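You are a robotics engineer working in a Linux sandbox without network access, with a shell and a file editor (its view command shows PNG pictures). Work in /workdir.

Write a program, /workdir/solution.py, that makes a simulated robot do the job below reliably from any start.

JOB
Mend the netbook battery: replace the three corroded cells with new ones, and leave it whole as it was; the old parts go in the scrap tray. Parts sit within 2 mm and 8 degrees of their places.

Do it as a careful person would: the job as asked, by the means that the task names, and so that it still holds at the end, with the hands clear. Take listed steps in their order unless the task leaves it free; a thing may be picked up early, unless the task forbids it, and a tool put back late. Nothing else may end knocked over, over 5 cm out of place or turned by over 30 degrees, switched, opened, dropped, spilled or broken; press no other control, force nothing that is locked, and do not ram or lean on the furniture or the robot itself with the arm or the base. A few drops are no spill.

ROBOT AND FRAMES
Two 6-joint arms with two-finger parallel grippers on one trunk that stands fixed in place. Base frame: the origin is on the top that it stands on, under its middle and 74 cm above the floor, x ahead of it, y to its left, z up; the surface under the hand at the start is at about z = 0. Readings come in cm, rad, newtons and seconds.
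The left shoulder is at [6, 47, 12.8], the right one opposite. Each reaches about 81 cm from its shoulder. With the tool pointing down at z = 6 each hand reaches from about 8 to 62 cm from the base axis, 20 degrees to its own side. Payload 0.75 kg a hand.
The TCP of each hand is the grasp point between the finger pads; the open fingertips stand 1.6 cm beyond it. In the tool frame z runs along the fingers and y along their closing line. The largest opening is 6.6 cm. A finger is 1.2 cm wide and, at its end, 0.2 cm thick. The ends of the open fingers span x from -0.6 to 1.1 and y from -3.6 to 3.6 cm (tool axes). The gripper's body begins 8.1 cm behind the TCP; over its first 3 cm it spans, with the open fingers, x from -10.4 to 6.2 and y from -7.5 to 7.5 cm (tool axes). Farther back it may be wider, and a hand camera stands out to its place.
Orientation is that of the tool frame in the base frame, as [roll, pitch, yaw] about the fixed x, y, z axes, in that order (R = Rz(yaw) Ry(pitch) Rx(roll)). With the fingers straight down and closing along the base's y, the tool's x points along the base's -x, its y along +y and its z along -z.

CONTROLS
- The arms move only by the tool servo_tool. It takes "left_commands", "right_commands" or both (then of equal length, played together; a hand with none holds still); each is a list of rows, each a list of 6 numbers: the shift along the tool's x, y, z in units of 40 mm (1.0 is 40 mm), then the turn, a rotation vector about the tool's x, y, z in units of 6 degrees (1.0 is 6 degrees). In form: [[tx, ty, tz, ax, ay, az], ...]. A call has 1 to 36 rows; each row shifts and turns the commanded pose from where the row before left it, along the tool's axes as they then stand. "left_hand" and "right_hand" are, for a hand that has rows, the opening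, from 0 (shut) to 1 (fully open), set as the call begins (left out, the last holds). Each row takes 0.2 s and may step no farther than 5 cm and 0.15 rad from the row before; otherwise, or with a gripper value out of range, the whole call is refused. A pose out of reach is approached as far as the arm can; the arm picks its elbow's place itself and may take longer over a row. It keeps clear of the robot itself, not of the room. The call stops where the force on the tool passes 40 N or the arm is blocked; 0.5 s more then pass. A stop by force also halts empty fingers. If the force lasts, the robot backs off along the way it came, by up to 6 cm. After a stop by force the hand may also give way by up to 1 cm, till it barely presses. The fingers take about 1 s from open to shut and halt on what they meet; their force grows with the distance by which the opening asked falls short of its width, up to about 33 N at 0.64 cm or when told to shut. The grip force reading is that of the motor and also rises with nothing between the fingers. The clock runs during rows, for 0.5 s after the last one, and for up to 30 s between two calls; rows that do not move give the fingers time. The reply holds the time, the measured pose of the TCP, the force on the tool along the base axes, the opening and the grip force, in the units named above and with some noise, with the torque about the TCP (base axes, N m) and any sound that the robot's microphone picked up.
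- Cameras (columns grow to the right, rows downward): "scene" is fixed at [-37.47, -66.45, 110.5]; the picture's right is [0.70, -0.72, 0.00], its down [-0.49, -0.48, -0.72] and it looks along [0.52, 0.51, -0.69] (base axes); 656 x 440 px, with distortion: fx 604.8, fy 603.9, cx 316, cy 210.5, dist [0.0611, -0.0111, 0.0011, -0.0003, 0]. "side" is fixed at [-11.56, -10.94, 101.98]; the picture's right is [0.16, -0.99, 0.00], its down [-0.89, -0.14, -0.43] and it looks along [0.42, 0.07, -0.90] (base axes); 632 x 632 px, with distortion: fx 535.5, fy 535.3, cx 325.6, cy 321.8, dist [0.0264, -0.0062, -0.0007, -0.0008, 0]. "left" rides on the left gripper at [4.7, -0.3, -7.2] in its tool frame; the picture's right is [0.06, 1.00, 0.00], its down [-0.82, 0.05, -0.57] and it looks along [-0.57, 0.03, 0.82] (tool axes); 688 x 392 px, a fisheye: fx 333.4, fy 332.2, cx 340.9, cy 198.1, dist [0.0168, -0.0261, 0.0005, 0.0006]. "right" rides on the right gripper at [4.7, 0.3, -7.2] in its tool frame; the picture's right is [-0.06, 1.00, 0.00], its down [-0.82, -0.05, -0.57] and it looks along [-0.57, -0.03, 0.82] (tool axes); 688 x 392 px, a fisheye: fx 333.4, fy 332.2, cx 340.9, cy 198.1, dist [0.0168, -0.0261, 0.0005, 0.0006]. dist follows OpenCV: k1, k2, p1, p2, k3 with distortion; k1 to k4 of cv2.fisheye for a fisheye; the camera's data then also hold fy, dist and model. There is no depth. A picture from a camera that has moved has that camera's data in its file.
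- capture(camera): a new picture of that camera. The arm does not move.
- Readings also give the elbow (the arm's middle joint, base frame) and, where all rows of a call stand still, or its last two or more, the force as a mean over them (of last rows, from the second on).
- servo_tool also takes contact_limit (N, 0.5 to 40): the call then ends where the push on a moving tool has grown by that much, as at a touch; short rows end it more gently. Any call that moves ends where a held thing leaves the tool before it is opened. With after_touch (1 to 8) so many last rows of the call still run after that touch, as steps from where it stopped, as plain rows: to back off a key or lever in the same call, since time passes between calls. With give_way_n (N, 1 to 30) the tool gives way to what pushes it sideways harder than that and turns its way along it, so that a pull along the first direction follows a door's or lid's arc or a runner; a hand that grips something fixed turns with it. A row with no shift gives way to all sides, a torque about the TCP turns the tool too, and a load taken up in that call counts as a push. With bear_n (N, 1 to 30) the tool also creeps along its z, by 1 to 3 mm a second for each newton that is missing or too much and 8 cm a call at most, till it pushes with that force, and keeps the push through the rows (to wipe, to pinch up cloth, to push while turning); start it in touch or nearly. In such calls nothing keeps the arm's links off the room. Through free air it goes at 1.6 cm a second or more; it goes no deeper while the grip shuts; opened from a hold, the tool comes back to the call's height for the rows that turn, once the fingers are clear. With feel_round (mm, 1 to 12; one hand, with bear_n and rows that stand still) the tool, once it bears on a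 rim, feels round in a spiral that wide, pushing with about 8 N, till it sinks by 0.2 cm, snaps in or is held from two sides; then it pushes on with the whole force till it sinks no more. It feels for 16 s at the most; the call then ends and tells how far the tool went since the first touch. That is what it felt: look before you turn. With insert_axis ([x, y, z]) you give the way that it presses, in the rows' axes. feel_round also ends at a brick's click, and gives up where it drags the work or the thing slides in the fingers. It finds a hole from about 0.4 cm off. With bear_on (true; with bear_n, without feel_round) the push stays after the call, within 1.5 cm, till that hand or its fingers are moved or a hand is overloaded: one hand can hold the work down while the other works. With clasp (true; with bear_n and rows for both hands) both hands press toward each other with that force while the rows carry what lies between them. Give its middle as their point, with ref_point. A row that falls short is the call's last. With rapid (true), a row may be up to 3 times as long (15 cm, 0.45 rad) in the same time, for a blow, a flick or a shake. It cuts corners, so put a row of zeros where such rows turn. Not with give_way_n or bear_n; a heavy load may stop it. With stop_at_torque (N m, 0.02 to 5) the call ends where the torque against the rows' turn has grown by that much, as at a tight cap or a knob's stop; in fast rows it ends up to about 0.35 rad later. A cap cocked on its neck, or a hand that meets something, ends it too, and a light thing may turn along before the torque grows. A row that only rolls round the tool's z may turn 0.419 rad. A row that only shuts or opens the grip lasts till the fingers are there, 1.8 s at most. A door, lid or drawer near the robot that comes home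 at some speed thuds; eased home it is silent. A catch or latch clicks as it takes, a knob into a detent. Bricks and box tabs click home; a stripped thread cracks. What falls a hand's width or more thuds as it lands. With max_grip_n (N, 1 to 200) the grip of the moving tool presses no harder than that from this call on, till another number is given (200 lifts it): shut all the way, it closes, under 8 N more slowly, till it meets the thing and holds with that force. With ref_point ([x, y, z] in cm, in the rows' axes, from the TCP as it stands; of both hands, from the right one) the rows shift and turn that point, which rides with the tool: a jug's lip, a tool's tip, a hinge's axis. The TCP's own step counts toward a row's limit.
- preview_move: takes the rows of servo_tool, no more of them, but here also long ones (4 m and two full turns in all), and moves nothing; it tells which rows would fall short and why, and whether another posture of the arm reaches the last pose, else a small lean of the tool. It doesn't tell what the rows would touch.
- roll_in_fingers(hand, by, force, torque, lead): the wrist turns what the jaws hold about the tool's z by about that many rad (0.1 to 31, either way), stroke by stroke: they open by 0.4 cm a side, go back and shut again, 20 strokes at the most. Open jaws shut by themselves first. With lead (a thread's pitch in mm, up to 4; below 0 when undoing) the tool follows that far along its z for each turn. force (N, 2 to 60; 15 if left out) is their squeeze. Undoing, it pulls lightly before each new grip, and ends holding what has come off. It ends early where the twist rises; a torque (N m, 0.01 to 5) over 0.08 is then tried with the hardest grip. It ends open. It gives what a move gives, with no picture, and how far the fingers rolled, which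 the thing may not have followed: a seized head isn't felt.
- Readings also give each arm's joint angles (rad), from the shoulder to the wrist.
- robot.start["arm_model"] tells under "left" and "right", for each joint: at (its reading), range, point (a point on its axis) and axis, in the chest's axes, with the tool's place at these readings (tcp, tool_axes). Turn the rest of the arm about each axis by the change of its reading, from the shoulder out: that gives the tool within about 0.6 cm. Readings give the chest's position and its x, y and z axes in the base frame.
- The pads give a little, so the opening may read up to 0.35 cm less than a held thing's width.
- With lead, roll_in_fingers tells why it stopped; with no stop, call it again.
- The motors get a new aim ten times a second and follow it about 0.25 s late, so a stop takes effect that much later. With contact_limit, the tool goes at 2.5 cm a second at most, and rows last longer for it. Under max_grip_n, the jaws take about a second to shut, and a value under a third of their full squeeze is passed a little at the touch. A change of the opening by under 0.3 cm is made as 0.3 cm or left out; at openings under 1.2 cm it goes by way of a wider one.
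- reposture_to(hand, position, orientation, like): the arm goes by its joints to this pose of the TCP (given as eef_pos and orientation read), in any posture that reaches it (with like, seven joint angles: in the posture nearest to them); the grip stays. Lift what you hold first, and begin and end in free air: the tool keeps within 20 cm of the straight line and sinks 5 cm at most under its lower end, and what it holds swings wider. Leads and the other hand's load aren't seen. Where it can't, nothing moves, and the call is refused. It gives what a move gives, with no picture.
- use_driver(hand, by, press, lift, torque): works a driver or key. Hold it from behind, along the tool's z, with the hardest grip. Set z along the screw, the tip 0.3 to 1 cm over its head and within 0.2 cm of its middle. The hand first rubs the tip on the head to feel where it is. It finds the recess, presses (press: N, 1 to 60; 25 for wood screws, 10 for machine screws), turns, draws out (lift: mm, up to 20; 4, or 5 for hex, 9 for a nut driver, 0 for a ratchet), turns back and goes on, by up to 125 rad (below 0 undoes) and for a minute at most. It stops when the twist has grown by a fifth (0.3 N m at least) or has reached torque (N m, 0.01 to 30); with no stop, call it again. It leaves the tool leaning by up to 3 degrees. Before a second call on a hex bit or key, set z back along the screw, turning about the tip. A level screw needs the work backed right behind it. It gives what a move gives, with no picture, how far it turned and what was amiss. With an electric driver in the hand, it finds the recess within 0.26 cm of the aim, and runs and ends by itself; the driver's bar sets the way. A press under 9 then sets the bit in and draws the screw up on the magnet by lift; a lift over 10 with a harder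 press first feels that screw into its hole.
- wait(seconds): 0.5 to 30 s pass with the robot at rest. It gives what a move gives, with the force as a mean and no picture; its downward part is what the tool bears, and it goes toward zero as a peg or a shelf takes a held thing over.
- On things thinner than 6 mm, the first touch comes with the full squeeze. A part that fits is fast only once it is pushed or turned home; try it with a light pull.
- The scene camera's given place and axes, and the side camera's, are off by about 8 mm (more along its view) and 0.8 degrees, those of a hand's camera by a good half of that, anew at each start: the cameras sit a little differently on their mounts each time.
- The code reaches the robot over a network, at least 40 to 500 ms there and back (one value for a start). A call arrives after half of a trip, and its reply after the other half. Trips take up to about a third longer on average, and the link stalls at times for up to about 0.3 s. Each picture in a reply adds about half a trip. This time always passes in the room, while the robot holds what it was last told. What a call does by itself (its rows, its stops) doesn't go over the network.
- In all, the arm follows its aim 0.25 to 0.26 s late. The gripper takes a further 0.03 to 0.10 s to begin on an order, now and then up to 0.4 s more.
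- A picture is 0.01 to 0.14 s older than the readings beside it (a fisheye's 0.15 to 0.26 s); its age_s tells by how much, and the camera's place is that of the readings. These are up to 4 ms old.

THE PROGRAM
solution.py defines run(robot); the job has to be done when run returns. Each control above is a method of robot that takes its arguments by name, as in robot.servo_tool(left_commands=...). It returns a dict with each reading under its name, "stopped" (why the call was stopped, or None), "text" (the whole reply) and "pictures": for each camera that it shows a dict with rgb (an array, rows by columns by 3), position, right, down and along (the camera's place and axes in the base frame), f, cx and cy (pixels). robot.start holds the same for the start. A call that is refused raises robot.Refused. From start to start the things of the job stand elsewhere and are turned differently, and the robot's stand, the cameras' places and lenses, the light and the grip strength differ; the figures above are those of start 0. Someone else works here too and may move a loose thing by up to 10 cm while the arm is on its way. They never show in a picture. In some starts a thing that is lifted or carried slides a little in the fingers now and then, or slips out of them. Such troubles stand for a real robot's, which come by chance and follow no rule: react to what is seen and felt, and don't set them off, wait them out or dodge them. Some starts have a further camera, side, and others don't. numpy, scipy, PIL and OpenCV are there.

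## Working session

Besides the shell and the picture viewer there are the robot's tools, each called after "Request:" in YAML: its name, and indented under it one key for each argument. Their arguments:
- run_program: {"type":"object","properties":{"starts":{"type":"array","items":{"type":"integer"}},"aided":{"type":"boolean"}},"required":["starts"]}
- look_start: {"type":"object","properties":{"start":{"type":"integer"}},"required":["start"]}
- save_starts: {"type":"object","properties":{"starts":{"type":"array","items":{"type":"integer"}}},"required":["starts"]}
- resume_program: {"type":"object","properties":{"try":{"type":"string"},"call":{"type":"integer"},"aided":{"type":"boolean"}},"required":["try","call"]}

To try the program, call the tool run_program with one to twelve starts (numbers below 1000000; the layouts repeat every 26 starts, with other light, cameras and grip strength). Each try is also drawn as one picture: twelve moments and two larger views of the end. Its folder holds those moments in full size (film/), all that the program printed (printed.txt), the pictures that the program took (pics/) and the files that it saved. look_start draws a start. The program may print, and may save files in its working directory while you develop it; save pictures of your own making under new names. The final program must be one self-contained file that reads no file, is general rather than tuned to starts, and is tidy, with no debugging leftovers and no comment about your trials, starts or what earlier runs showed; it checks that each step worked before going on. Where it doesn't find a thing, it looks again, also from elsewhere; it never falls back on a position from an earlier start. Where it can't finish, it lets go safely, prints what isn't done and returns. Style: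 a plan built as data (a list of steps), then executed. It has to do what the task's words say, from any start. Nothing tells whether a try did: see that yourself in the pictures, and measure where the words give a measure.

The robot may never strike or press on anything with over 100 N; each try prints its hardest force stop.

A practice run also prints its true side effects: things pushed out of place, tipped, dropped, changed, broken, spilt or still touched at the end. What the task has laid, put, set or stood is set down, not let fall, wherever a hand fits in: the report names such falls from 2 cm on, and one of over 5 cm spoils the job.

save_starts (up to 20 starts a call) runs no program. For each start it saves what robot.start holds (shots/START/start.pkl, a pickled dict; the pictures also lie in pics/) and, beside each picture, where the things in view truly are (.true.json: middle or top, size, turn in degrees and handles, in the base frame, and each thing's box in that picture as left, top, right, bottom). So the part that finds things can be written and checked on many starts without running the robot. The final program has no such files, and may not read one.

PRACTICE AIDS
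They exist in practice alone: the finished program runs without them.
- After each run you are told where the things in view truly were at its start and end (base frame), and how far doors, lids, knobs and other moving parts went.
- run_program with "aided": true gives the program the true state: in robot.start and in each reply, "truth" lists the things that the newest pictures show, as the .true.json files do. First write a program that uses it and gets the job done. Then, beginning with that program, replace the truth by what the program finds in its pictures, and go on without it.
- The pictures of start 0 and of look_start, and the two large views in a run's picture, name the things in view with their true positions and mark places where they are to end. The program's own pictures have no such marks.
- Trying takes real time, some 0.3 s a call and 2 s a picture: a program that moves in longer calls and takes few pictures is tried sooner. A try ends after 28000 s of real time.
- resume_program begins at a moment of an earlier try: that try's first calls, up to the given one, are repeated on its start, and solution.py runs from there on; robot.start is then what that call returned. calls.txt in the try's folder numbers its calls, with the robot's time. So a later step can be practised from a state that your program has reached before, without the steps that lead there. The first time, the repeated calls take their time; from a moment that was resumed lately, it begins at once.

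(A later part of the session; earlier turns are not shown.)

```bash
cd /workdir; cat src/70_job.py
```

```text
# ---------------------------------------------------------------- the job

HELPER_REST = grasp((28, -34, 22))
# Viewpoints in the battery's frame, whose x points towards the right arm.
CALIBRATION = [grasp((6, 0, 14), 180, 20), grasp((0, -4, 14), 90, 5), grasp((-8, 0, 7)), grasp((9, 0, 6), 180)]
END_VIEW = grasp((9.5, 0, 9), 180)
EAR = np.array([11.95, 0.0, 0.85])
EAR_PRESSES = [grasp(EAR, yaw, lean, spin)
               for lean in (44, 39) for yaw in (0, 8, -8, 16, -16, -24) for spin in (90, -90)]
HELPER_VIEWS = [grasp((12, 0, 14), -35, 45, -35), grasp((12, 0, 13), 8, 48, -45), grasp((13, 0, 12), 0, 50, 55)]
PULL_GRIP = grasp((10.0, 0, LID.pinch), 180, 20)
FINGERS_OUTSIDE = np.array([(x, side * y, z) for x, y, z in ((-0.1, 1.4, 1.45), (1.0, 1.4, 1.45), (-0.3, 1.7, 0.4),
                                                             (1.2, 1.7, 0.4), (-0.5, 2.0, -0.6), (1.5, 2.0, -0.6),
                                                             (0.4, 2.4, -2), (0.4, 5.6, -4.3), (-10.4, 2.5, -8))
                            for side in (-1, 1)])


def seat_view(x):
    return grasp((x - 0.5, 0, 7), 180, 20)


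def cell_seat(index, pole=1):
    return flat(SEAT_X[index], 0, 90 - 90 * pole, SEAT_Z)


class Job(Worker):
    """The steps of the repair. Each may be begun anew after trouble, and checks its result."""

    # ------------------------------------------------------------ getting ready

    def clear_helper(self):
        helper = self.helper
        if apply(helper.pose, TIP)[2] < 8:
            helper.move(raised(helper.pose, 1.5), cm=0.4, rest=0, free=False)
            helper.move(helper.pose @ shift(z=-8), rest=0)
        if apart(helper.pose, HELPER_REST) > 3 and not helper.move(at_height(helper.pose, 18), HELPER_REST):
            raise Trouble("the right hand does not get out of the way")

    def calibrate(self, arm, views, place, known):
        """Finds an arm's errors from its pictures of the battery; returns the battery's place."""
        pairs = [(view, face(fit, place)) for view in views for fit in sightings(view, PACK, rough=True)[:1]]
        before = arm.body
        for first in range(len(pairs) - 2):
            found, misfit = arm.calibrate(pairs[first:], place if known else flat(*pairs[-1][1].place[:2, 3],
                                          yaw_of(pairs[-1][1].place)), known)
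            if misfit < 2.0:
                return found
        arm.body = before
        raise Trouble("the pictures of the battery do not agree")

    def survey(self):
        """Maps the table, calibrates the left arm on the battery, and finds the tray and the new cells."""
        arm = self.arm
        self.clear_helper()
        views = []
        for target in SWEEP:
            self.go(target, opening=FULL_OPENING)
            views.append(self.look())
        arm.fit_camera(views)
        self.table = Table(views)
        fits = [fit for view in views for fit in sightings(view, PACK, rough=True)]
        if not fits:
            raise Trouble("the battery is not to be found")
        best = face(max(fits, key=lambda fit: fit.count), flat(0, 0, -90)).place
        self.case = Thing(PACK, flat(*best[:2, 3], yaw_of(best)))
        close = []
        for viewpoint in CALIBRATION:
            self.travel(self.vantage(self.case.place @ viewpoint))
            close.append(self.look())
        self.case.put(self.calibrate(arm, views + close, self.case.place, False), None)
        for view in views:
            arm.place(view)
        self.table = Table(views)
        self.lid, self.board = (Thing(kind, self.case.place @ seat, self.case)
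                                for kind, seat in ((LID, LID_SEAT), (BOARD, BOARD_SEAT)))
        self.old = [Thing(OLD_CELL, self.case.place @ cell_seat(i), self.case) for i in range(3)]
        self.things = [self.case, self.lid, self.board] + self.old
        self.tray, = self.collect(TRAY, 1, views)
        self.new = self.collect(NEW_CELL, 3, views)

    def collect(self, kind, count, views):
        """So many things of a kind, from these pictures or else from new ones."""
        found = []
        for fit in sorted((fit for view in views for fit in sightings(view, kind)),
                          key=lambda fit: -fit.share * fit.in_view / (0.1 + fit.sd[:2].max())):
            if len(found) < count and all(apart(fit.place, thing.place) > 1.6 for thing in found):
                found.append(Thing(kind, levelled(fit.place)))
        self.things += found
        while len(found) < count:
            found.append(Thing(kind, raised(self.case.place, kind.rest_z)))
            self.find(found[-1])
            self.things.append(found[-1])
        return found

    # ------------------------------------------------------------ opening

    def hold_case_down(self):
        """Calibrates the right arm on the battery, then presses its shut fingers on the case's ear."""
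        helper, case = self.helper, self.case

        def merit(target):
            room = min(helper.body.room(helper.body.solve(raised(case.place @ target, z))) for z in (0, 6))
            return 12 * min(room, 0.25) + min(self.clearance(case.place @ target), 2.0)

        press = max(EAR_PRESSES, key=merit)
        views = []
        for viewpoint in HELPER_VIEWS + [raised(press, 6)]:
            if helper.reaches(case.place @ viewpoint):
                if not helper.move(case.place @ viewpoint, opening=FULL_OPENING):
                    raise Trouble("the right hand does not get to the battery")
                views.append(helper.look())
        if not views:
            raise Trouble("the battery is out of the right hand's reach")
        helper.fit_camera(views)
        press = self.calibrate(helper, views, case.place, True) @ press
        if not (helper.move(raised(press, 4), opening=0) and helper.settle(raised(press, 0.5))
                and helper.move(raised(press, 0.05), cm=0.2, free=False) and helper.push(-14 * Z, 4)):
            raise Trouble("the right hand does not get to the case's ear")
        if not -0.8 < helper.error(press)[2] < 0.35:
            raise Trouble("the right fingers missed the case's ear")

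    def pull_lid(self):
        """Pulls harder and harder till the lid pops or comes away, and holds the case down to match."""
        arm, helper = self.arm, self.helper
        start, ear_z = arm.pose, helper.pose[2, 3]
        for _ in range(12):
            pulling = arm.push(3.5 * Z)
            if pulling and not self.has_heard("pop") and helper.reading("contact_force")[2] < 24:
                pulling = helper.push(-3 * Z)
            came_away = arm.pose[2, 3] > start[2, 3] + 1.1 and abs(helper.pose[2, 3] - ear_z) < 0.3
            if self.has_heard("pop") or came_away:
                return
            if not pulling:
                break
        self.go(start, cm=0.3, free=False)
        raise Trouble("the lid does not come off")

    def take_lid_off(self):
        case, lid = self.case, self.lid
        if lid.inside is case:
            self.watch(case, END_VIEW)
            self.travel(self.vantage(case.place @ grasp((-10, 0, 8), 180, 10)))
            self.hold_case_down()
            self.watch(case, at_height(PULL_GRIP, 6.5))
            self.close_on(lid, PULL_GRIP, case)
            start = self.arm.pose
            self.pull_lid()
            lid.put(self.arm.pose @ inv(start) @ lid.place, None)
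            self.have(lid)
            self.go(raised(start, 1.2), self.over(start), cm=0.4, free=False)
            self.clear_helper()
            self.look()
            self.park()
        elif lid.touches(case):
            self.take(lid, lambda: self.long_grip(lid, LID_SEAT, 3.0))
            self.park()

    def lift_board_out(self):
        if self.board.touches(self.case):
            self.watch(self.case, END_VIEW)
            self.take(self.board, lambda: grasp((0, 0, BOARD.pinch), 180))
            self.park()

    # ------------------------------------------------------------ the cells

    def tray_place(self):
        """Where the held cell can be set down lowest in the tray, and with the most room left for the others."""
        others = [cell.offset for cell in self.old if cell.inside is self.tray]
        body = [(x, y, z) for x in np.linspace(-3.25, 3.25, 7) for y, z in ((-0.9, 0), (0, -0.9), (0.9, 0))]
        points = np.r_[apply(inv(self.hold), FINGERS_OUTSIDE), body]
        centres = np.array([(x, y, TRAY_FLOOR + CELL_RADIUS) for x in np.arange(-3, 3.1, 0.5)
                            for y in np.arange(-3.5, 3.6, 0.5)])
        options = []
        for yaw in range(0, 360, 10):
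            for roll in (0, -15, 15, -30, 30, -45, 45):
                R = turn(Z, yaw) @ turn(X, roll)
                P = centres[:, None] + points @ R.T
                ground = np.where((np.abs(P[..., :2]) < (4.4, 5.4)).all(-1), TRAY_FLOOR, 2.6)
                for other in others:
                    ground = np.maximum(ground, 2.2 * (box_gap(other, OLD_CELL.half, P) < 0.35))
                lift = np.maximum((ground - P[..., 2]).max(1), 0)
                cost = 10 * lift + 0.02 * abs(roll) + 0.03 * abs(wrap(yaw, 90)) + 0.5 * abs(R[1, 0])
                cost += 0.2 * np.abs(centres @ R[:, 0]) - 0.2 * np.abs(centres @ turn(Z, yaw)[:, 1])
                options += [(cost[i], R, centres[i] + lift[i] * Z) for i in np.argsort(cost)[:40]]
        for _, R, centre in sorted(options, key=lambda option: option[0]):
            goal = self.tray.place @ pose(R, centre)
            target = goal @ inv(self.hold)
            above = at_height(target, HOVER_Z)
            if (norm(apply(above, WRIST) - self.arm.body.shoulder) < WRIST_REACH and self.clearance(target) > 0.5
                    and self.arm.reaches(target, above, margin=0.05)):
                return goal
        raise Trouble("the scrap tray is out of reach")

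    def watch_tray(self):
        return self.watch(self.tray, inv(self.tray.place) @ self.lookout(self.tray.place))

    def unseen_in_tray(self):
        """Looks into the tray; tells how many more cells should lie in it than cover its red floor."""
        tray, view = self.tray, self.watch_tray()
        floor = grid_points(box(4.8, 5.8, 0)[:, :2], TRAY_FLOOR + CELL_RADIUS)
        uv = view.project(apply(inv(view.T) @ tray.place, floor))
        r, g, b = np.moveaxis(view.sample(uv), -1, 0)
        covered = broad(((g - b > 0.15 * r) | (g > 0.8 * r)) & view.sees(uv), 0.8).sum() * GRID ** 2
        return sum(cell.inside is tray for cell in self.old) - covered / CELL_AREA

    def scrap(self, index):
        cell, tray = self.old[index], self.tray
        if cell.inside is tray:
            return
        if cell.inside is self.case:
            self.watch(self.case, END_VIEW)
        self.take(cell, lambda: self.cell_grip(cell, None, (20, 0)))
        self.rise(extra=0.8)  # the way to the tray leads over the case's dividers
        for most_above in (0.6, 0.6, 1.9):
            self.travel(raised(self.over(self.tray_place() @ inv(self.hold)), 0.5))
            view = self.look()
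            if not (self.refit(tray, view) or self.refit(tray, view, just_seen=True)):
                self.watch_tray()
            goal = self.tray_place()
            self.travel(self.over(goal @ inv(self.hold)))
            self.settle(raised(goal @ inv(self.hold), 2.2), within=0.25)
            if self.lower(goal, (1.0, 1.0, most_above, 12)):
                break
        else:
            raise Trouble("the corroded cell does not get down into the tray")
        self.let_go(tray)
        if self.unseen_in_tray() > 0.75:
            self.lose(cell)
            raise Trouble("the corroded cell does not lie in the tray")

    def read_poles(self):
        """Reads from the marks on the case's floor which way round each cell belongs."""
        poles = []
        for x in SEAT_X:
            view = self.watch(self.case, seat_view(x))
            marks = [apply(inv(view.T) @ self.case.place @ shift(x + side * MARK_X, 0, FLOOR_Z),
                           patch(0.2, 0.1) @ (X, Y)) for side in (1, -1)]
            red = [np.mean(view.sample(view.project(mark)) @ (1, -1, 0)) for mark in marks]
            if max(red) < 25 or min(red) > max(red) / 2:
                raise Trouble("the pole marks cannot be read")
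            poles.append(1 if red[0] > red[1] else -1)
        self.poles = poles

    def cell_grip(self, cell, seat, leans):
        """The grip on a cell that leaves the hand the most room, there and at its seat."""
        options = []
        for yaw in (0, 180):
            for rank, lean in enumerate(leans):
                for side_lean in (0,) if cell.inside else (0, -15, 15):
                    grip = grasp((0, 0, cell.kind.pinch), yaw, lean)
                    targets = [cell.place @ pose(turn(X, side_lean)) @ grip]
                    targets += [] if seat is None else [self.case.place @ seat @ grip]
                    if self.arm.reaches(*targets, *map(self.over, targets), margin=0.15):
                        cost = 0.5 * rank + 0.06 * abs(side_lean) + self.awkwardness(*targets)
                        options.append((cost + 0.3 * targets[-1][1, 0], inv(cell.place) @ targets[0]))
        if not options:
            raise Trouble(f"a {cell.kind.name} is out of reach")
        return min(options, key=lambda option: option[0])[1]

    def check_seated(self, thing, seat, tolerance):
        """Looks whether a thing that was let go lies in its seat."""
        thing.put(self.case.place @ seat, self.case)
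        view = self.watch(self.case, seat_view(seat[0, 3]))
        fit = fit_near(view, thing.kind.model, thing.place, spread(0.5, (1, 6, 4)), (0.8, 0.5, 0.7, 4))
        if not (sound(fit) and (misplacement(fit.place, thing.place) < tolerance).all()):
            self.lose(thing)
            raise Trouble(f"the {thing.kind.name} does not lie in its seat")

    def fit_cell(self, index):
        seat, tolerance = cell_seat(index, self.poles[index]), (0.4, 0.3, 0.3, 6)
        goal = self.case.place @ seat
        cell = min((cell for cell in self.new if cell.inside is None), key=lambda cell: apart(cell.place, goal))
        self.watch(self.case, END_VIEW)
        self.take(cell, lambda: self.cell_grip(cell, seat, (0, 20, -15, 28, -28)))
        self.seat(seat, 2.5, tolerance)
        self.check_seated(cell, seat, tolerance)

    # ------------------------------------------------------------ closing

    def long_grip(self, thing, seat, x):
        """A grip on the board or the lid, x from its middle towards the camera."""
        options = []
        for end in (1, -1):
            for lean in (0, 20):
                grip = grasp((end * x, 0, thing.kind.pinch), 90 + 90 * end, lean)
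                targets = [thing.place @ grip, self.case.place @ seat @ grip]
                if self.arm.reaches(*targets, *map(self.over, targets), margin=0.15):
                    options.append((0.02 * lean - end + self.awkwardness(*targets), grip))
        if not options:
            raise Trouble(f"the {thing.kind.name} is out of reach")
        return min(options, key=lambda option: option[0])[1]

    def put_board_back(self):
        tolerance = (0.3, 0.25, 0.25, 2)
        self.watch(self.case, END_VIEW)
        self.take(self.board, lambda: self.long_grip(self.board, BOARD_SEAT, 0.0))
        self.seat(BOARD_SEAT, 0.7, tolerance)
        self.check_seated(self.board, BOARD_SEAT, tolerance)

    def put_lid_on(self):
        if not self.lid.touches(self.case):
            self.watch(self.case, END_VIEW)
        self.take(self.lid, lambda: self.long_grip(self.lid, LID_SEAT, 3.0))
        self.seat(LID_SEAT, 0.9, (0.3, 0.25, 0.5, 2))

    def press_lid(self):
        """Presses harder and harder till the lid clicks, which it may have done as it was put on."""
        arm, case = self.arm, self.case
        self.watch(case, END_VIEW)
        for x in (0.0, 7.0, -7.0):
            top = case.place @ grasp((x, 0, 3.45), 180)
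            self.travel(raised(top, 1.5), opening=0)
            self.settle(raised(top, 0.6))
            self.go(top, cm=0.2, free=False)
            for _ in range(11):
                if not arm.push(-4 * Z) or self.has_heard(*CLICKS):
                    break
            self.go(raised(top, 1.0), cm=0.3, free=False)
            if self.has_heard(*CLICKS):
                return
        raise Trouble("the lid does not click")

    def inspect(self):
        """Looks whether the battery is whole and the corroded cells still lie in the tray."""
        self.watch(self.case, END_VIEW)
        if self.unseen_in_tray() > 0.75:
            raise Trouble("the tray does not show three cells")

    def withdraw(self):
        self.rise()
        self.travel(SWEEP[0], opening=FULL_OPENING)

    # ------------------------------------------------------------ after trouble

    def free_hands(self):
        """Gets both hands empty and clear of the parts."""
        arm = self.arm
        self.check_hold()
        if self.held is None and arm.reading("grip_force") > 5:
            arm.grip(arm.opening + 0.37, rows=3)
        self.rise()
        self.clear_helper()
        if self.held:
            self.park()

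    def recover(self):
        """Frees the hands and finds what has got lost."""
        self.free_hands()
        if self.lost:
            if self.lost.kind is OLD_CELL and self.unseen_in_tray() < -0.5:
                self.lost.put(self.lost.place, self.tray)
            else:
                self.find(self.lost)
            self.lost = None

    def give_up(self):
        self.free_hands()
        self.withdraw()


PLAN = [
    ("look over the table", Job.survey),
    ("take the lid off", Job.take_lid_off),
    ("lift the board out", Job.lift_board_out),
    *[(f"put corroded cell {i + 1} in the scrap tray", Job.scrap, i) for i in range(3)],
    ("read the pole marks", Job.read_poles),
    *[(f"lay new cell {i + 1} in, red end to plus", Job.fit_cell, i) for i in range(3)],
    ("put the board back", Job.put_board_back),
    ("put the lid on", Job.put_lid_on),
    ("press the lid till it clicks", Job.press_lid),
    ("look the work over", Job.inspect),
    ("take the hands away", Job.withdraw),
]
ATTEMPTS = 4


def attempt(job, title, action, *arguments):
    """Does one step, anew after trouble; tells whether it worked."""
    for tried in range(ATTEMPTS):
        try:
            if tried:
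                job.recover()
            action(job, *arguments)
            return True
        except (Trouble, ValueError) as trouble:
            print(f"{title}: {trouble}")
    return False


def run(robot):
    job = Job(robot)
    for done, step in enumerate(PLAN):
        if not attempt(job, *step):
            attempt(job, "let go", Job.give_up)
            print("Not done:", "; ".join(title for title, *_ in PLAN[done:]))
            return
    print("The battery is mended.")
```

```bash
cd /workdir; cat src/60_worker.py
```

```text
# ---------------------------------------------------------------- handling things

CARRY_Z, HOVER_Z = 4.0, 6.0  # heights of a carried thing's underside and of empty fingertips on the way
HAND = np.array([(x, side * y, z) for x, y, z in ((-10.4, 2.5, -8), (-10.4, 2.5, -12), (6.2, 2.5, -7), (3, 7, -8),
                                                  (-3, 7, -8), (0, 4, -22), (-4, 0, -22), (4, 0, -22))
                 for side in (-1, 1)])
HUBS = [(22, 22), (26, 32), (18, 14), (32, 14), (32, 26), (28, 42), (22, 6)]
SWEEP = [grasp((26, y, 23), 90, lean) for y, lean in ((30, 0), (40, 0), (20, 0), (14, 10), (9, 22), (4, 35), (2, 45))]
NEAR = spread((0.5, 0.5, 0.12), (0.4, 0.3, 4))  # how well a thing's pose is known once it has been found
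ASKEW = spread((0.5, 0.5, 0.4), (4, 6, 4))  # the same for a thing that lies on another
JUST_SEEN = spread((0.04, 0.2, 0.08), (0.3, 0.3, 1.5))
HELD = spread((0.6, 0.08, 0.4), (0.7, 8, 1.5))  # how far a thing may sit from where the fingers took it
GRIP_FORCE, MOST_LEAN = 30, 33
CLICKS = ("click", "snap")
CELL_OPENING = 2.05  # fingers that open wider beside a cell wedge between the case's walls


def at_height(T, z):
    """The tool pose with its fingertips at this height."""
    return raised(T, z - apply(T, TIP)[2])


def tilted(T, axis, degrees):
    """The tool pose turned about its fingertips."""
    return T @ shift(*TIP) @ pose(turn(axis, degrees)) @ shift(*-TIP)


def corners(boxes):
    return np.array([(x, y, z) for b in boxes for x in b[:, 0] for y in b[:, 1] for z in b[:, 2]])


def misplacement(place, goal):
    """How far a thing is from its goal: in cm along it, across it and above it, and its slope in degrees."""
    T = inv(goal) @ place
    return np.r_[np.abs(T[:2, 3]), T[2, 3], abs(slope_of(T))]


class Thing:
    """A part and where it is; it goes along with the case or the tray while it lies in one."""

    def __init__(self, kind, place, inside=None):
        self.kind = kind
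        self.put(place, inside)

    def put(self, place, inside):
        self.inside, self.offset = inside, inv(inside.place) @ place if inside else place

    @property
    def place(self):
        return self.inside.place @ self.offset if self.inside else self.offset

    @property
    def height(self):
        return self.place[2, 3] - self.kind.rest_z

    @property
    def spine(self):
        return apply(self.place, self.kind.spine)

    def touches(self, other):
        """Whether this thing lies in, on or against the other."""
        return box_gap(other.place, other.kind.half, self.spine).min() < self.kind.half[1] + 0.3


class Worker:
    """Finds, takes, carries and sets down things with the left hand."""

    def __init__(self, robot):
        readings, self.sounds = dict(robot.start), []
        self.arm, self.helper = (Arm(robot, readings, self.sounds, side) for side in ("left", "right"))
        self.arm.other, self.helper.other = self.helper, self.arm
        self.table = Table()
        self.things, self.case, self.poles = [], None, ()
        self.held, self.hold = None, None  # the thing in the fingers and its pose in the tool frame
        self.hold_seen, self.lost = False, None

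    def has_heard(self, *words):
        """Whether one of these sounds has come since a thing was last gripped."""
        return any(word in sound for word in words for sound in self.sounds)

    def lose(self, thing):
        """Notes that a thing is not where it should be and has to be looked for."""
        thing.put(levelled(raised(thing.place, -thing.height)), None)
        self.lost = thing

    def check_hold(self):
        thing = self.held
        if thing and self.arm.opening < thing.kind.width - 0.5:
            thing.put(self.arm.pose @ self.hold, None)
            self.lose(thing)
            self.held = None
            raise Trouble(f"the {thing.kind.name} slipped out of the fingers")

    # ------------------------------------------------------------ moving

    def clearance(self, *poses):
        """How far the hand stays from tall things at these poses."""
        points = HAND if self.held is None else np.r_[HAND, apply(self.hold, corners(self.held.kind.boxes))]
        return min(map_values(self.table.from_tall, apply(T, points)).min() for T in poses)

    def roominess(self, *poses):
        """The clearance at these poses as far as it matters; none where they are out of reach."""
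        return min(self.clearance(*poses), 2.5) if self.arm.reaches(*poses, margin=0.15) else -np.inf

    def awkwardness(self, *poses):
        """A cost for too little room at these poses, and for the stops that the arm has met near the first."""
        stops = sum(apart(stop, poses[0]) < 7 and norm(to_twist(inv(stop) @ poses[0])[3:]) < 0.2
                    for stop in self.arm.stops)
        return 3 * stops - 2 * min(self.clearance(*poses), 2.5)

    def go(self, *targets, **options):
        """Moves through the targets; where the arm is stopped, it backs off."""
        start = self.arm.pose
        if not self.arm.move(*targets, **options):
            self.check_hold()
            here = self.arm.pose
            back = to_twist(inv(here) @ start)
            self.arm.play([here @ from_twist(back * min(1.0, 4 / norm(back[:3])))])
            raise Trouble("the arm was stopped on its way")

    def settle(self, target, **options):
        if not self.arm.settle(target, **options):
            self.check_hold()
            raise Trouble("the arm was stopped")

    def route_room(self, route):
        path = [self.arm.q]
        try:
            for target in route:
                path += self.arm.body.path(path[-1], target, 3.0, 12.0)
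        except Trouble:
            return -np.inf
        if min(map(self.arm.body.room, path[1:])) < 0:
            return -np.inf
        return self.clearance(*(self.arm.body.forward(q)[0] for q in path))

    def travel(self, target, **options):
        """Goes to a pose above the parts, by a detour where the straight way passes something tall."""
        self.rise(slack=0.8)
        start = self.arm.pose
        needed = min(2.0, self.clearance(start, target)) - 0.5
        z = max(apply(T, TIP)[2] for T in (start, target))
        best = [target]
        room = self.route_room(best)
        for hub in sorted(HUBS, key=lambda hub: norm(hub - start[:2, 3]) + norm(hub - target[:2, 3])):
            if room >= needed:
                break
            route = [pose(T[:3, :3], np.r_[hub, z] - T[:3, :3] @ TIP) for T in (start, target)] + [target]
            room, best = max((room, best), (self.route_room(route), route), key=lambda option: option[0])
        self.go(*best, cm=2.2 if self.held else 3.0, **options)

    def over(self, target):
        """The pose above this one at which the hand, with what it holds, clears all the parts."""
        if self.held is None:
            return at_height(target, HOVER_Z)
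        return raised(target, CARRY_Z - apply(target @ self.hold, corners(self.held.kind.boxes))[:, 2].min())

    def rise(self, extra=0.0, slack=0.0):
        """Takes the fingertips straight up; at the end of the arm's reach the hand tilts a little on the way."""
        target = raised(self.over(self.arm.pose), extra)
        if target[2, 3] > self.arm.pose[2, 3] + slack:
            options = (tilted(target, axis, angle) for angle in (0, 4, 8, 16) for axis in (X, -X, Y, -Y, Z, -Z))
            self.go(next((T for T in options if self.arm.reaches(T, margin=0.02)), target), cm=0.8)

    # ------------------------------------------------------------ looking

    def model(self, thing):
        if thing.kind is not CASE:
            return thing.kind.model
        contents = [b + part.offset[:3, 3] for part in self.things if part.inside is thing for b in part.kind.boxes]
        return case_model(contents, self.poles)

    def look(self):
        """A new picture; a held thing is measured in it and then blanked out."""
        view = self.arm.look()
        if apart(self.helper.pose, view.tool) < 12:
            view = view.without(inv(view.T) @ self.helper.pose, SHUT_FINGERS)
        if self.held is None:
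            return view
        kind = self.held.kind
        self.check_hold()
        prior = inv(self.arm.mount) @ self.hold
        start = search_pose(view, prior, kind.model, {0: (1.2, 0.1), 2: (0.7, 0.1), 4: (0.25, 0.025)})
        fit = fit_pose(view, prior, kind.model, HELD, start)
        self.hold_seen = sound(fit, 0.3)
        if self.hold_seen:
            self.hold = self.arm.mount @ fit.T
        self.held.put(view.tool @ self.hold, None)
        return view.without(inv(self.arm.mount) @ self.hold, kind.boxes)

    def refit(self, thing, view, just_seen=False):
        """Measures a thing anew; tells whether the picture shows it about where it was.

        Of a thing just seen, the sides will do."""
        askew = thing.kind.width and thing.height > 0.25
        if just_seen:
            fit = fit_near(view, self.model(thing), thing.place, JUST_SEEN, (0, 0.4, 0, 2))
        elif askew:
            fit = fit_near(view, self.model(thing), thing.place, ASKEW)
        else:
            fit = fit_near(view, self.model(thing), raised(thing.place, -thing.height), NEAR)
        found = sound(fit, 0.3, 10) if just_seen else sound(fit)
        if found:
            thing.put(unrolled(fit.place) if askew else levelled(fit.place), thing.inside)
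        return found

    def unclaimed(self, fit, thing):
        """Whether a fit keeps clear of all the other things that look alike."""
        spine = apply(fit.place, thing.kind.spine)
        return all(norm(spine[:, None] - other.spine, axis=-1).min() > 0.8 for other in self.things
                   if other is not thing and other.kind.boxes is thing.kind.boxes)

    def recognise(self, thing, view):
        """Looks for a thing all over this picture; tells whether it is there."""
        for rough in (False, True) if thing.kind.width else (False,):
            fits = [fit for fit in sightings(view, thing.kind, self.model(thing), rough) if self.unclaimed(fit, thing)]
            if fits:
                fit = min(fits, key=lambda fit: apart(fit.place, thing.place))
                place = (fit if thing.kind.period == 360 else face(fit, thing.place)).place
                thing.put(unrolled(place) if rough else levelled(place), None)
                return True
        return False

    def vantage(self, target):
        """This pose, or where there is no room for it, one that looks at the same spot more from the side."""
        tip = apply(target, TIP)
        spot = shift(*tip[:2])
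        for angle in (0, 12, 24, 36):
            for axis in (X, -X, Y, -Y):
                T = at_height(spot @ pose(turn(axis, angle)) @ inv(spot) @ target, tip[2])
                if self.arm.reaches(T, margin=0.12) and self.clearance(T) > 1.0:
                    return T
        return target if self.arm.reaches(target, margin=0.02) else self.lookout(target)

    def lookout(self, place, back=6, z=18):
        """A pose from which the camera looks down on this place from well above."""
        for nearer in (0, 8, 16):
            for lean in (0, 15, -15, 30, 45):
                target = grasp((place[0, 3] - nearer, place[1, 3] + 0.42 * lean - back, z), 90, lean)
                if self.roominess(target) > 1.5:
                    return target
        return SWEEP[0]

    def find(self, thing):
        """Looks for a thing from above its last place, and then all over the table."""
        stations = [(2, 9)] * (thing is self.lost and thing.kind is not LID) + [(6, 18), (13, 18), (-1, 18)]
        for target in [self.lookout(thing.place, *station) for station in stations] + SWEEP:
            if self.held is None or self.clearance(target) > 1.5:
                self.travel(target, opening=None if self.held else FULL_OPENING)
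                if self.recognise(thing, self.look()):
                    return
        raise Trouble(f"the {thing.kind.name} is not to be found")

    def watch(self, thing, viewpoint, opening=FULL_OPENING):
        """Measures a thing from a viewpoint given in its own frame, following it if it has moved; returns the view."""
        for _ in range(5):
            before = thing.place
            if self.held:
                self.travel(before @ viewpoint)
            else:
                self.travel(self.vantage(before @ viewpoint), opening=opening)
            view = self.look()
            if not self.refit(thing, view):
                self.find(thing)
            elif apart(thing.place, before) < 0.6:
                return view
        raise Trouble(f"the {thing.kind.name} cannot be measured")

    # ------------------------------------------------------------ taking

    def make_room(self, thing, grip):
        """Nudges aside a loose neighbour that leaves no room for a finger; tells whether there was one."""
        half = thing.kind.half[1]
        top = at_height(thing.place @ grip, thing.place[2, 3] + thing.kind.top)
        tip = apply(top, TIP)
        for other in self.things:
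            if other.inside or other.kind not in (LID, TRAY, NEW_CELL, OLD_CELL):
                continue
            for side in (thing.place[:3, 1], -thing.place[:3, 1]):
                gap, nearer = box_gap(other.place, other.kind.half, [tip, tip + 0.5 * side])
                needed = half + 1.15 + 2.5 * max(-top[:3, 2] @ side, 0)
                if nearer + 0.3 < gap < needed:
                    start = shift(*min(gap - 0.45, half + 0.3) * side) @ top
                    low = at_height(top, min(tip[2], other.place[2, 3] + other.kind.top) - 0.35)
                    self.settle(raised(start, 1.2), opening=0)
                    self.go(raised(start, 0.35), shift(*(needed + 0.7) * side) @ low, cm=0.25, free=False)
                    other.put(shift(*(needed + 1.0 - gap) * side) @ other.place, None)
                    return True
        return False

    def close_on(self, thing, grip, measured):
        """Sinks from above to a grip given in the thing's frame; measured is the thing that the camera goes by."""
        kind = thing.kind
        above = kind.top - kind.pinch + 0.5
        self.settle(raised(thing.place @ grip, above), opening=kind.width + (1.0 if kind is LID else 0.7))
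        if not self.refit(measured, self.look(), just_seen=True):
            raise Trouble(f"the {measured.kind.name} is not where it was")
        target = thing.place @ grip
        self.settle(raised(target, above - 0.2))
        if kind.boxes is CELL_BOXES and thing.touches(self.case):
            self.go(at_height(target, max(apply(target, TIP)[2] + 0.5, self.case.height + 1.22)), cm=0.6, free=False)
            self.arm.grip(CELL_OPENING)
        self.go(target, cm=0.6, free=False)
        if self.arm.error(target)[2] < -0.25:
            self.arm.push(-2.5 * Z, 3)
        if self.arm.error(target)[2] < -0.35:
            raise Trouble(f"the fingers do not get down beside the {kind.name}")
        self.sounds.clear()
        if abs(self.arm.grip(0, max_grip_n=GRIP_FORCE) - (kind.width - 0.12)) > 0.25:
            raise Trouble(f"the fingers missed the {kind.name}")

    def have(self, thing):
        """Notes that the fingers hold this thing, which they have squared and centred."""
        T = inv(self.arm.pose) @ thing.place
        x = unit(T[:3, 0] * (1, 0, 1))
        y = Y * np.sign(T[1, 1])
        self.held, self.hold = thing, pose(np.c_[x, y, np.cross(x, y)], T[:3, 3] * (1, 0, 1))
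        thing.put(thing.place, None)
        if thing.kind is LID:
            self.case.kind = CASE

    def take(self, thing, choose_grip):
        """Picks a thing up; choose_grip gives the tool's pose in its frame once it is known where it lies."""
        measured = self.case if thing.inside is self.case else thing
        for _ in range(4):
            before, grip = thing.place, choose_grip()
            viewpoint = inv(measured.place) @ self.over(before @ grip)
            self.watch(measured, viewpoint, thing.kind.width + 3)
            if apart(thing.place, before) < 1.0 and not self.make_room(thing, grip):
                break
        self.close_on(thing, grip, measured)
        self.have(thing)
        self.rise()
        self.look()

    # ------------------------------------------------------------ setting down

    def tool_for(self, goal):
        """The tool's pose that has the held thing at this goal, but leans no more than the hand has room for."""
        T = goal @ inv(self.hold)
        lean = slope_of(T)
        return tilted(T, Y, np.clip(lean, -MOST_LEAN, MOST_LEAN) - lean)

    def lower(self, goal, tolerance, short=-0.1):
        """Lets the held thing down till it is that short of its goal; tells whether it got there, or else lifts it."""
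        self.go(raised(self.tool_for(goal), short), cm=0.3, free=False)
        self.look()
        if self.has_heard(*CLICKS) or (misplacement(self.held.place, raised(goal, max(short, 0))) < tolerance).all():
            return True
        self.rise()
        return False

    def let_go(self, inside):
        """Opens the fingers a little and lifts them off."""
        thing, self.held = self.held, None
        thing.put(levelled(self.arm.pose @ self.hold), inside)
        if thing.kind is LID and inside:
            self.case.kind = PACK
        self.arm.grip(CELL_OPENING if thing.kind is NEW_CELL else thing.kind.width + 0.55, rows=3)
        self.rise()
        return thing

    def park(self):
        """Sets the held thing down on a bare part of the table."""
        thing = self.held
        for _ in range(4):
            for goal in self.table.free_places(thing, [other for other in self.things if other is not thing]):
                target = self.tool_for(goal)
                if self.arm.reaches(target, self.over(target), margin=0.25) and self.clearance(target) > 2.5:
                    break
            else:
                break
            self.travel(self.over(target))
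            self.look()
            self.go(raised(self.tool_for(goal), 0.8), cm=1.0)
            if self.lower(goal, (1.0, 1.0, 0.3, 1.0 + 15 / thing.kind.half[0])):
                self.let_go(None)
                return self.refit(thing, self.look())
            self.table.bare &= box_gap(goal, thing.kind.half, self.table.points) > 0
        raise Trouble(f"there is no room for the {thing.kind.name}")

    def seat(self, seat, entry, tolerance):
        """Puts the held thing in its seat in the case, whose guides begin entry above the seat."""
        thing, case = self.held, self.case
        for _ in range(3):
            if not np.allclose(self.tool_for(seat), seat @ inv(self.hold)):
                raise Trouble(f"the {thing.kind.name} has swung round in the fingers")
            # The held thing hides its seat, so the case is first measured from beside its end.
            hand = inv(case.place) @ self.over(case.place @ seat @ inv(self.hold))
            end = seat[0, 3] if thing.kind is NEW_CELL else 9.0 * np.sign(hand[0, 0])
            side = 4.2 if thing.kind is NEW_CELL else 3.9 + thing.kind.half[1]
            asides = [shift(end - apply(hand, TIP)[0], y, 1.0) @ hand for y in (-side, side)]
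            self.watch(case, max(asides, key=lambda T: self.roominess(case.place @ T)))
            self.travel(case.place @ hand)
            above = max(entry + 0.6, thing.kind.rest_z + 3.0 - seat[2, 3] if thing.kind is LID else 0)
            self.settle(raised(case.place @ seat @ inv(self.hold), above))
            view = self.look()
            if not self.hold_seen:
                raise Trouble(f"the {thing.kind.name} cannot be measured in the fingers")
            if thing.kind is not LID and not self.refit(case, view, just_seen=True):
                raise Trouble("the case is not where it was")
            target = raised(case.place @ seat @ inv(self.hold), entry)
            self.settle(raised(target, 0.4))
            if not (self.arm.line_up(raised(target, -0.1), self.hold[:3, 3]) and self.arm.sink(target[2, 3] - 0.4)):
                self.check_hold()
                raise Trouble("the arm was stopped")
            short = max(0.05, 0.8 - apply(seat @ inv(self.hold), TIP)[2])
            if self.lower(case.place @ seat, tolerance, short):
                return self.let_go(case)
        raise Trouble(f"the {thing.kind.name} does not go into its seat")
```

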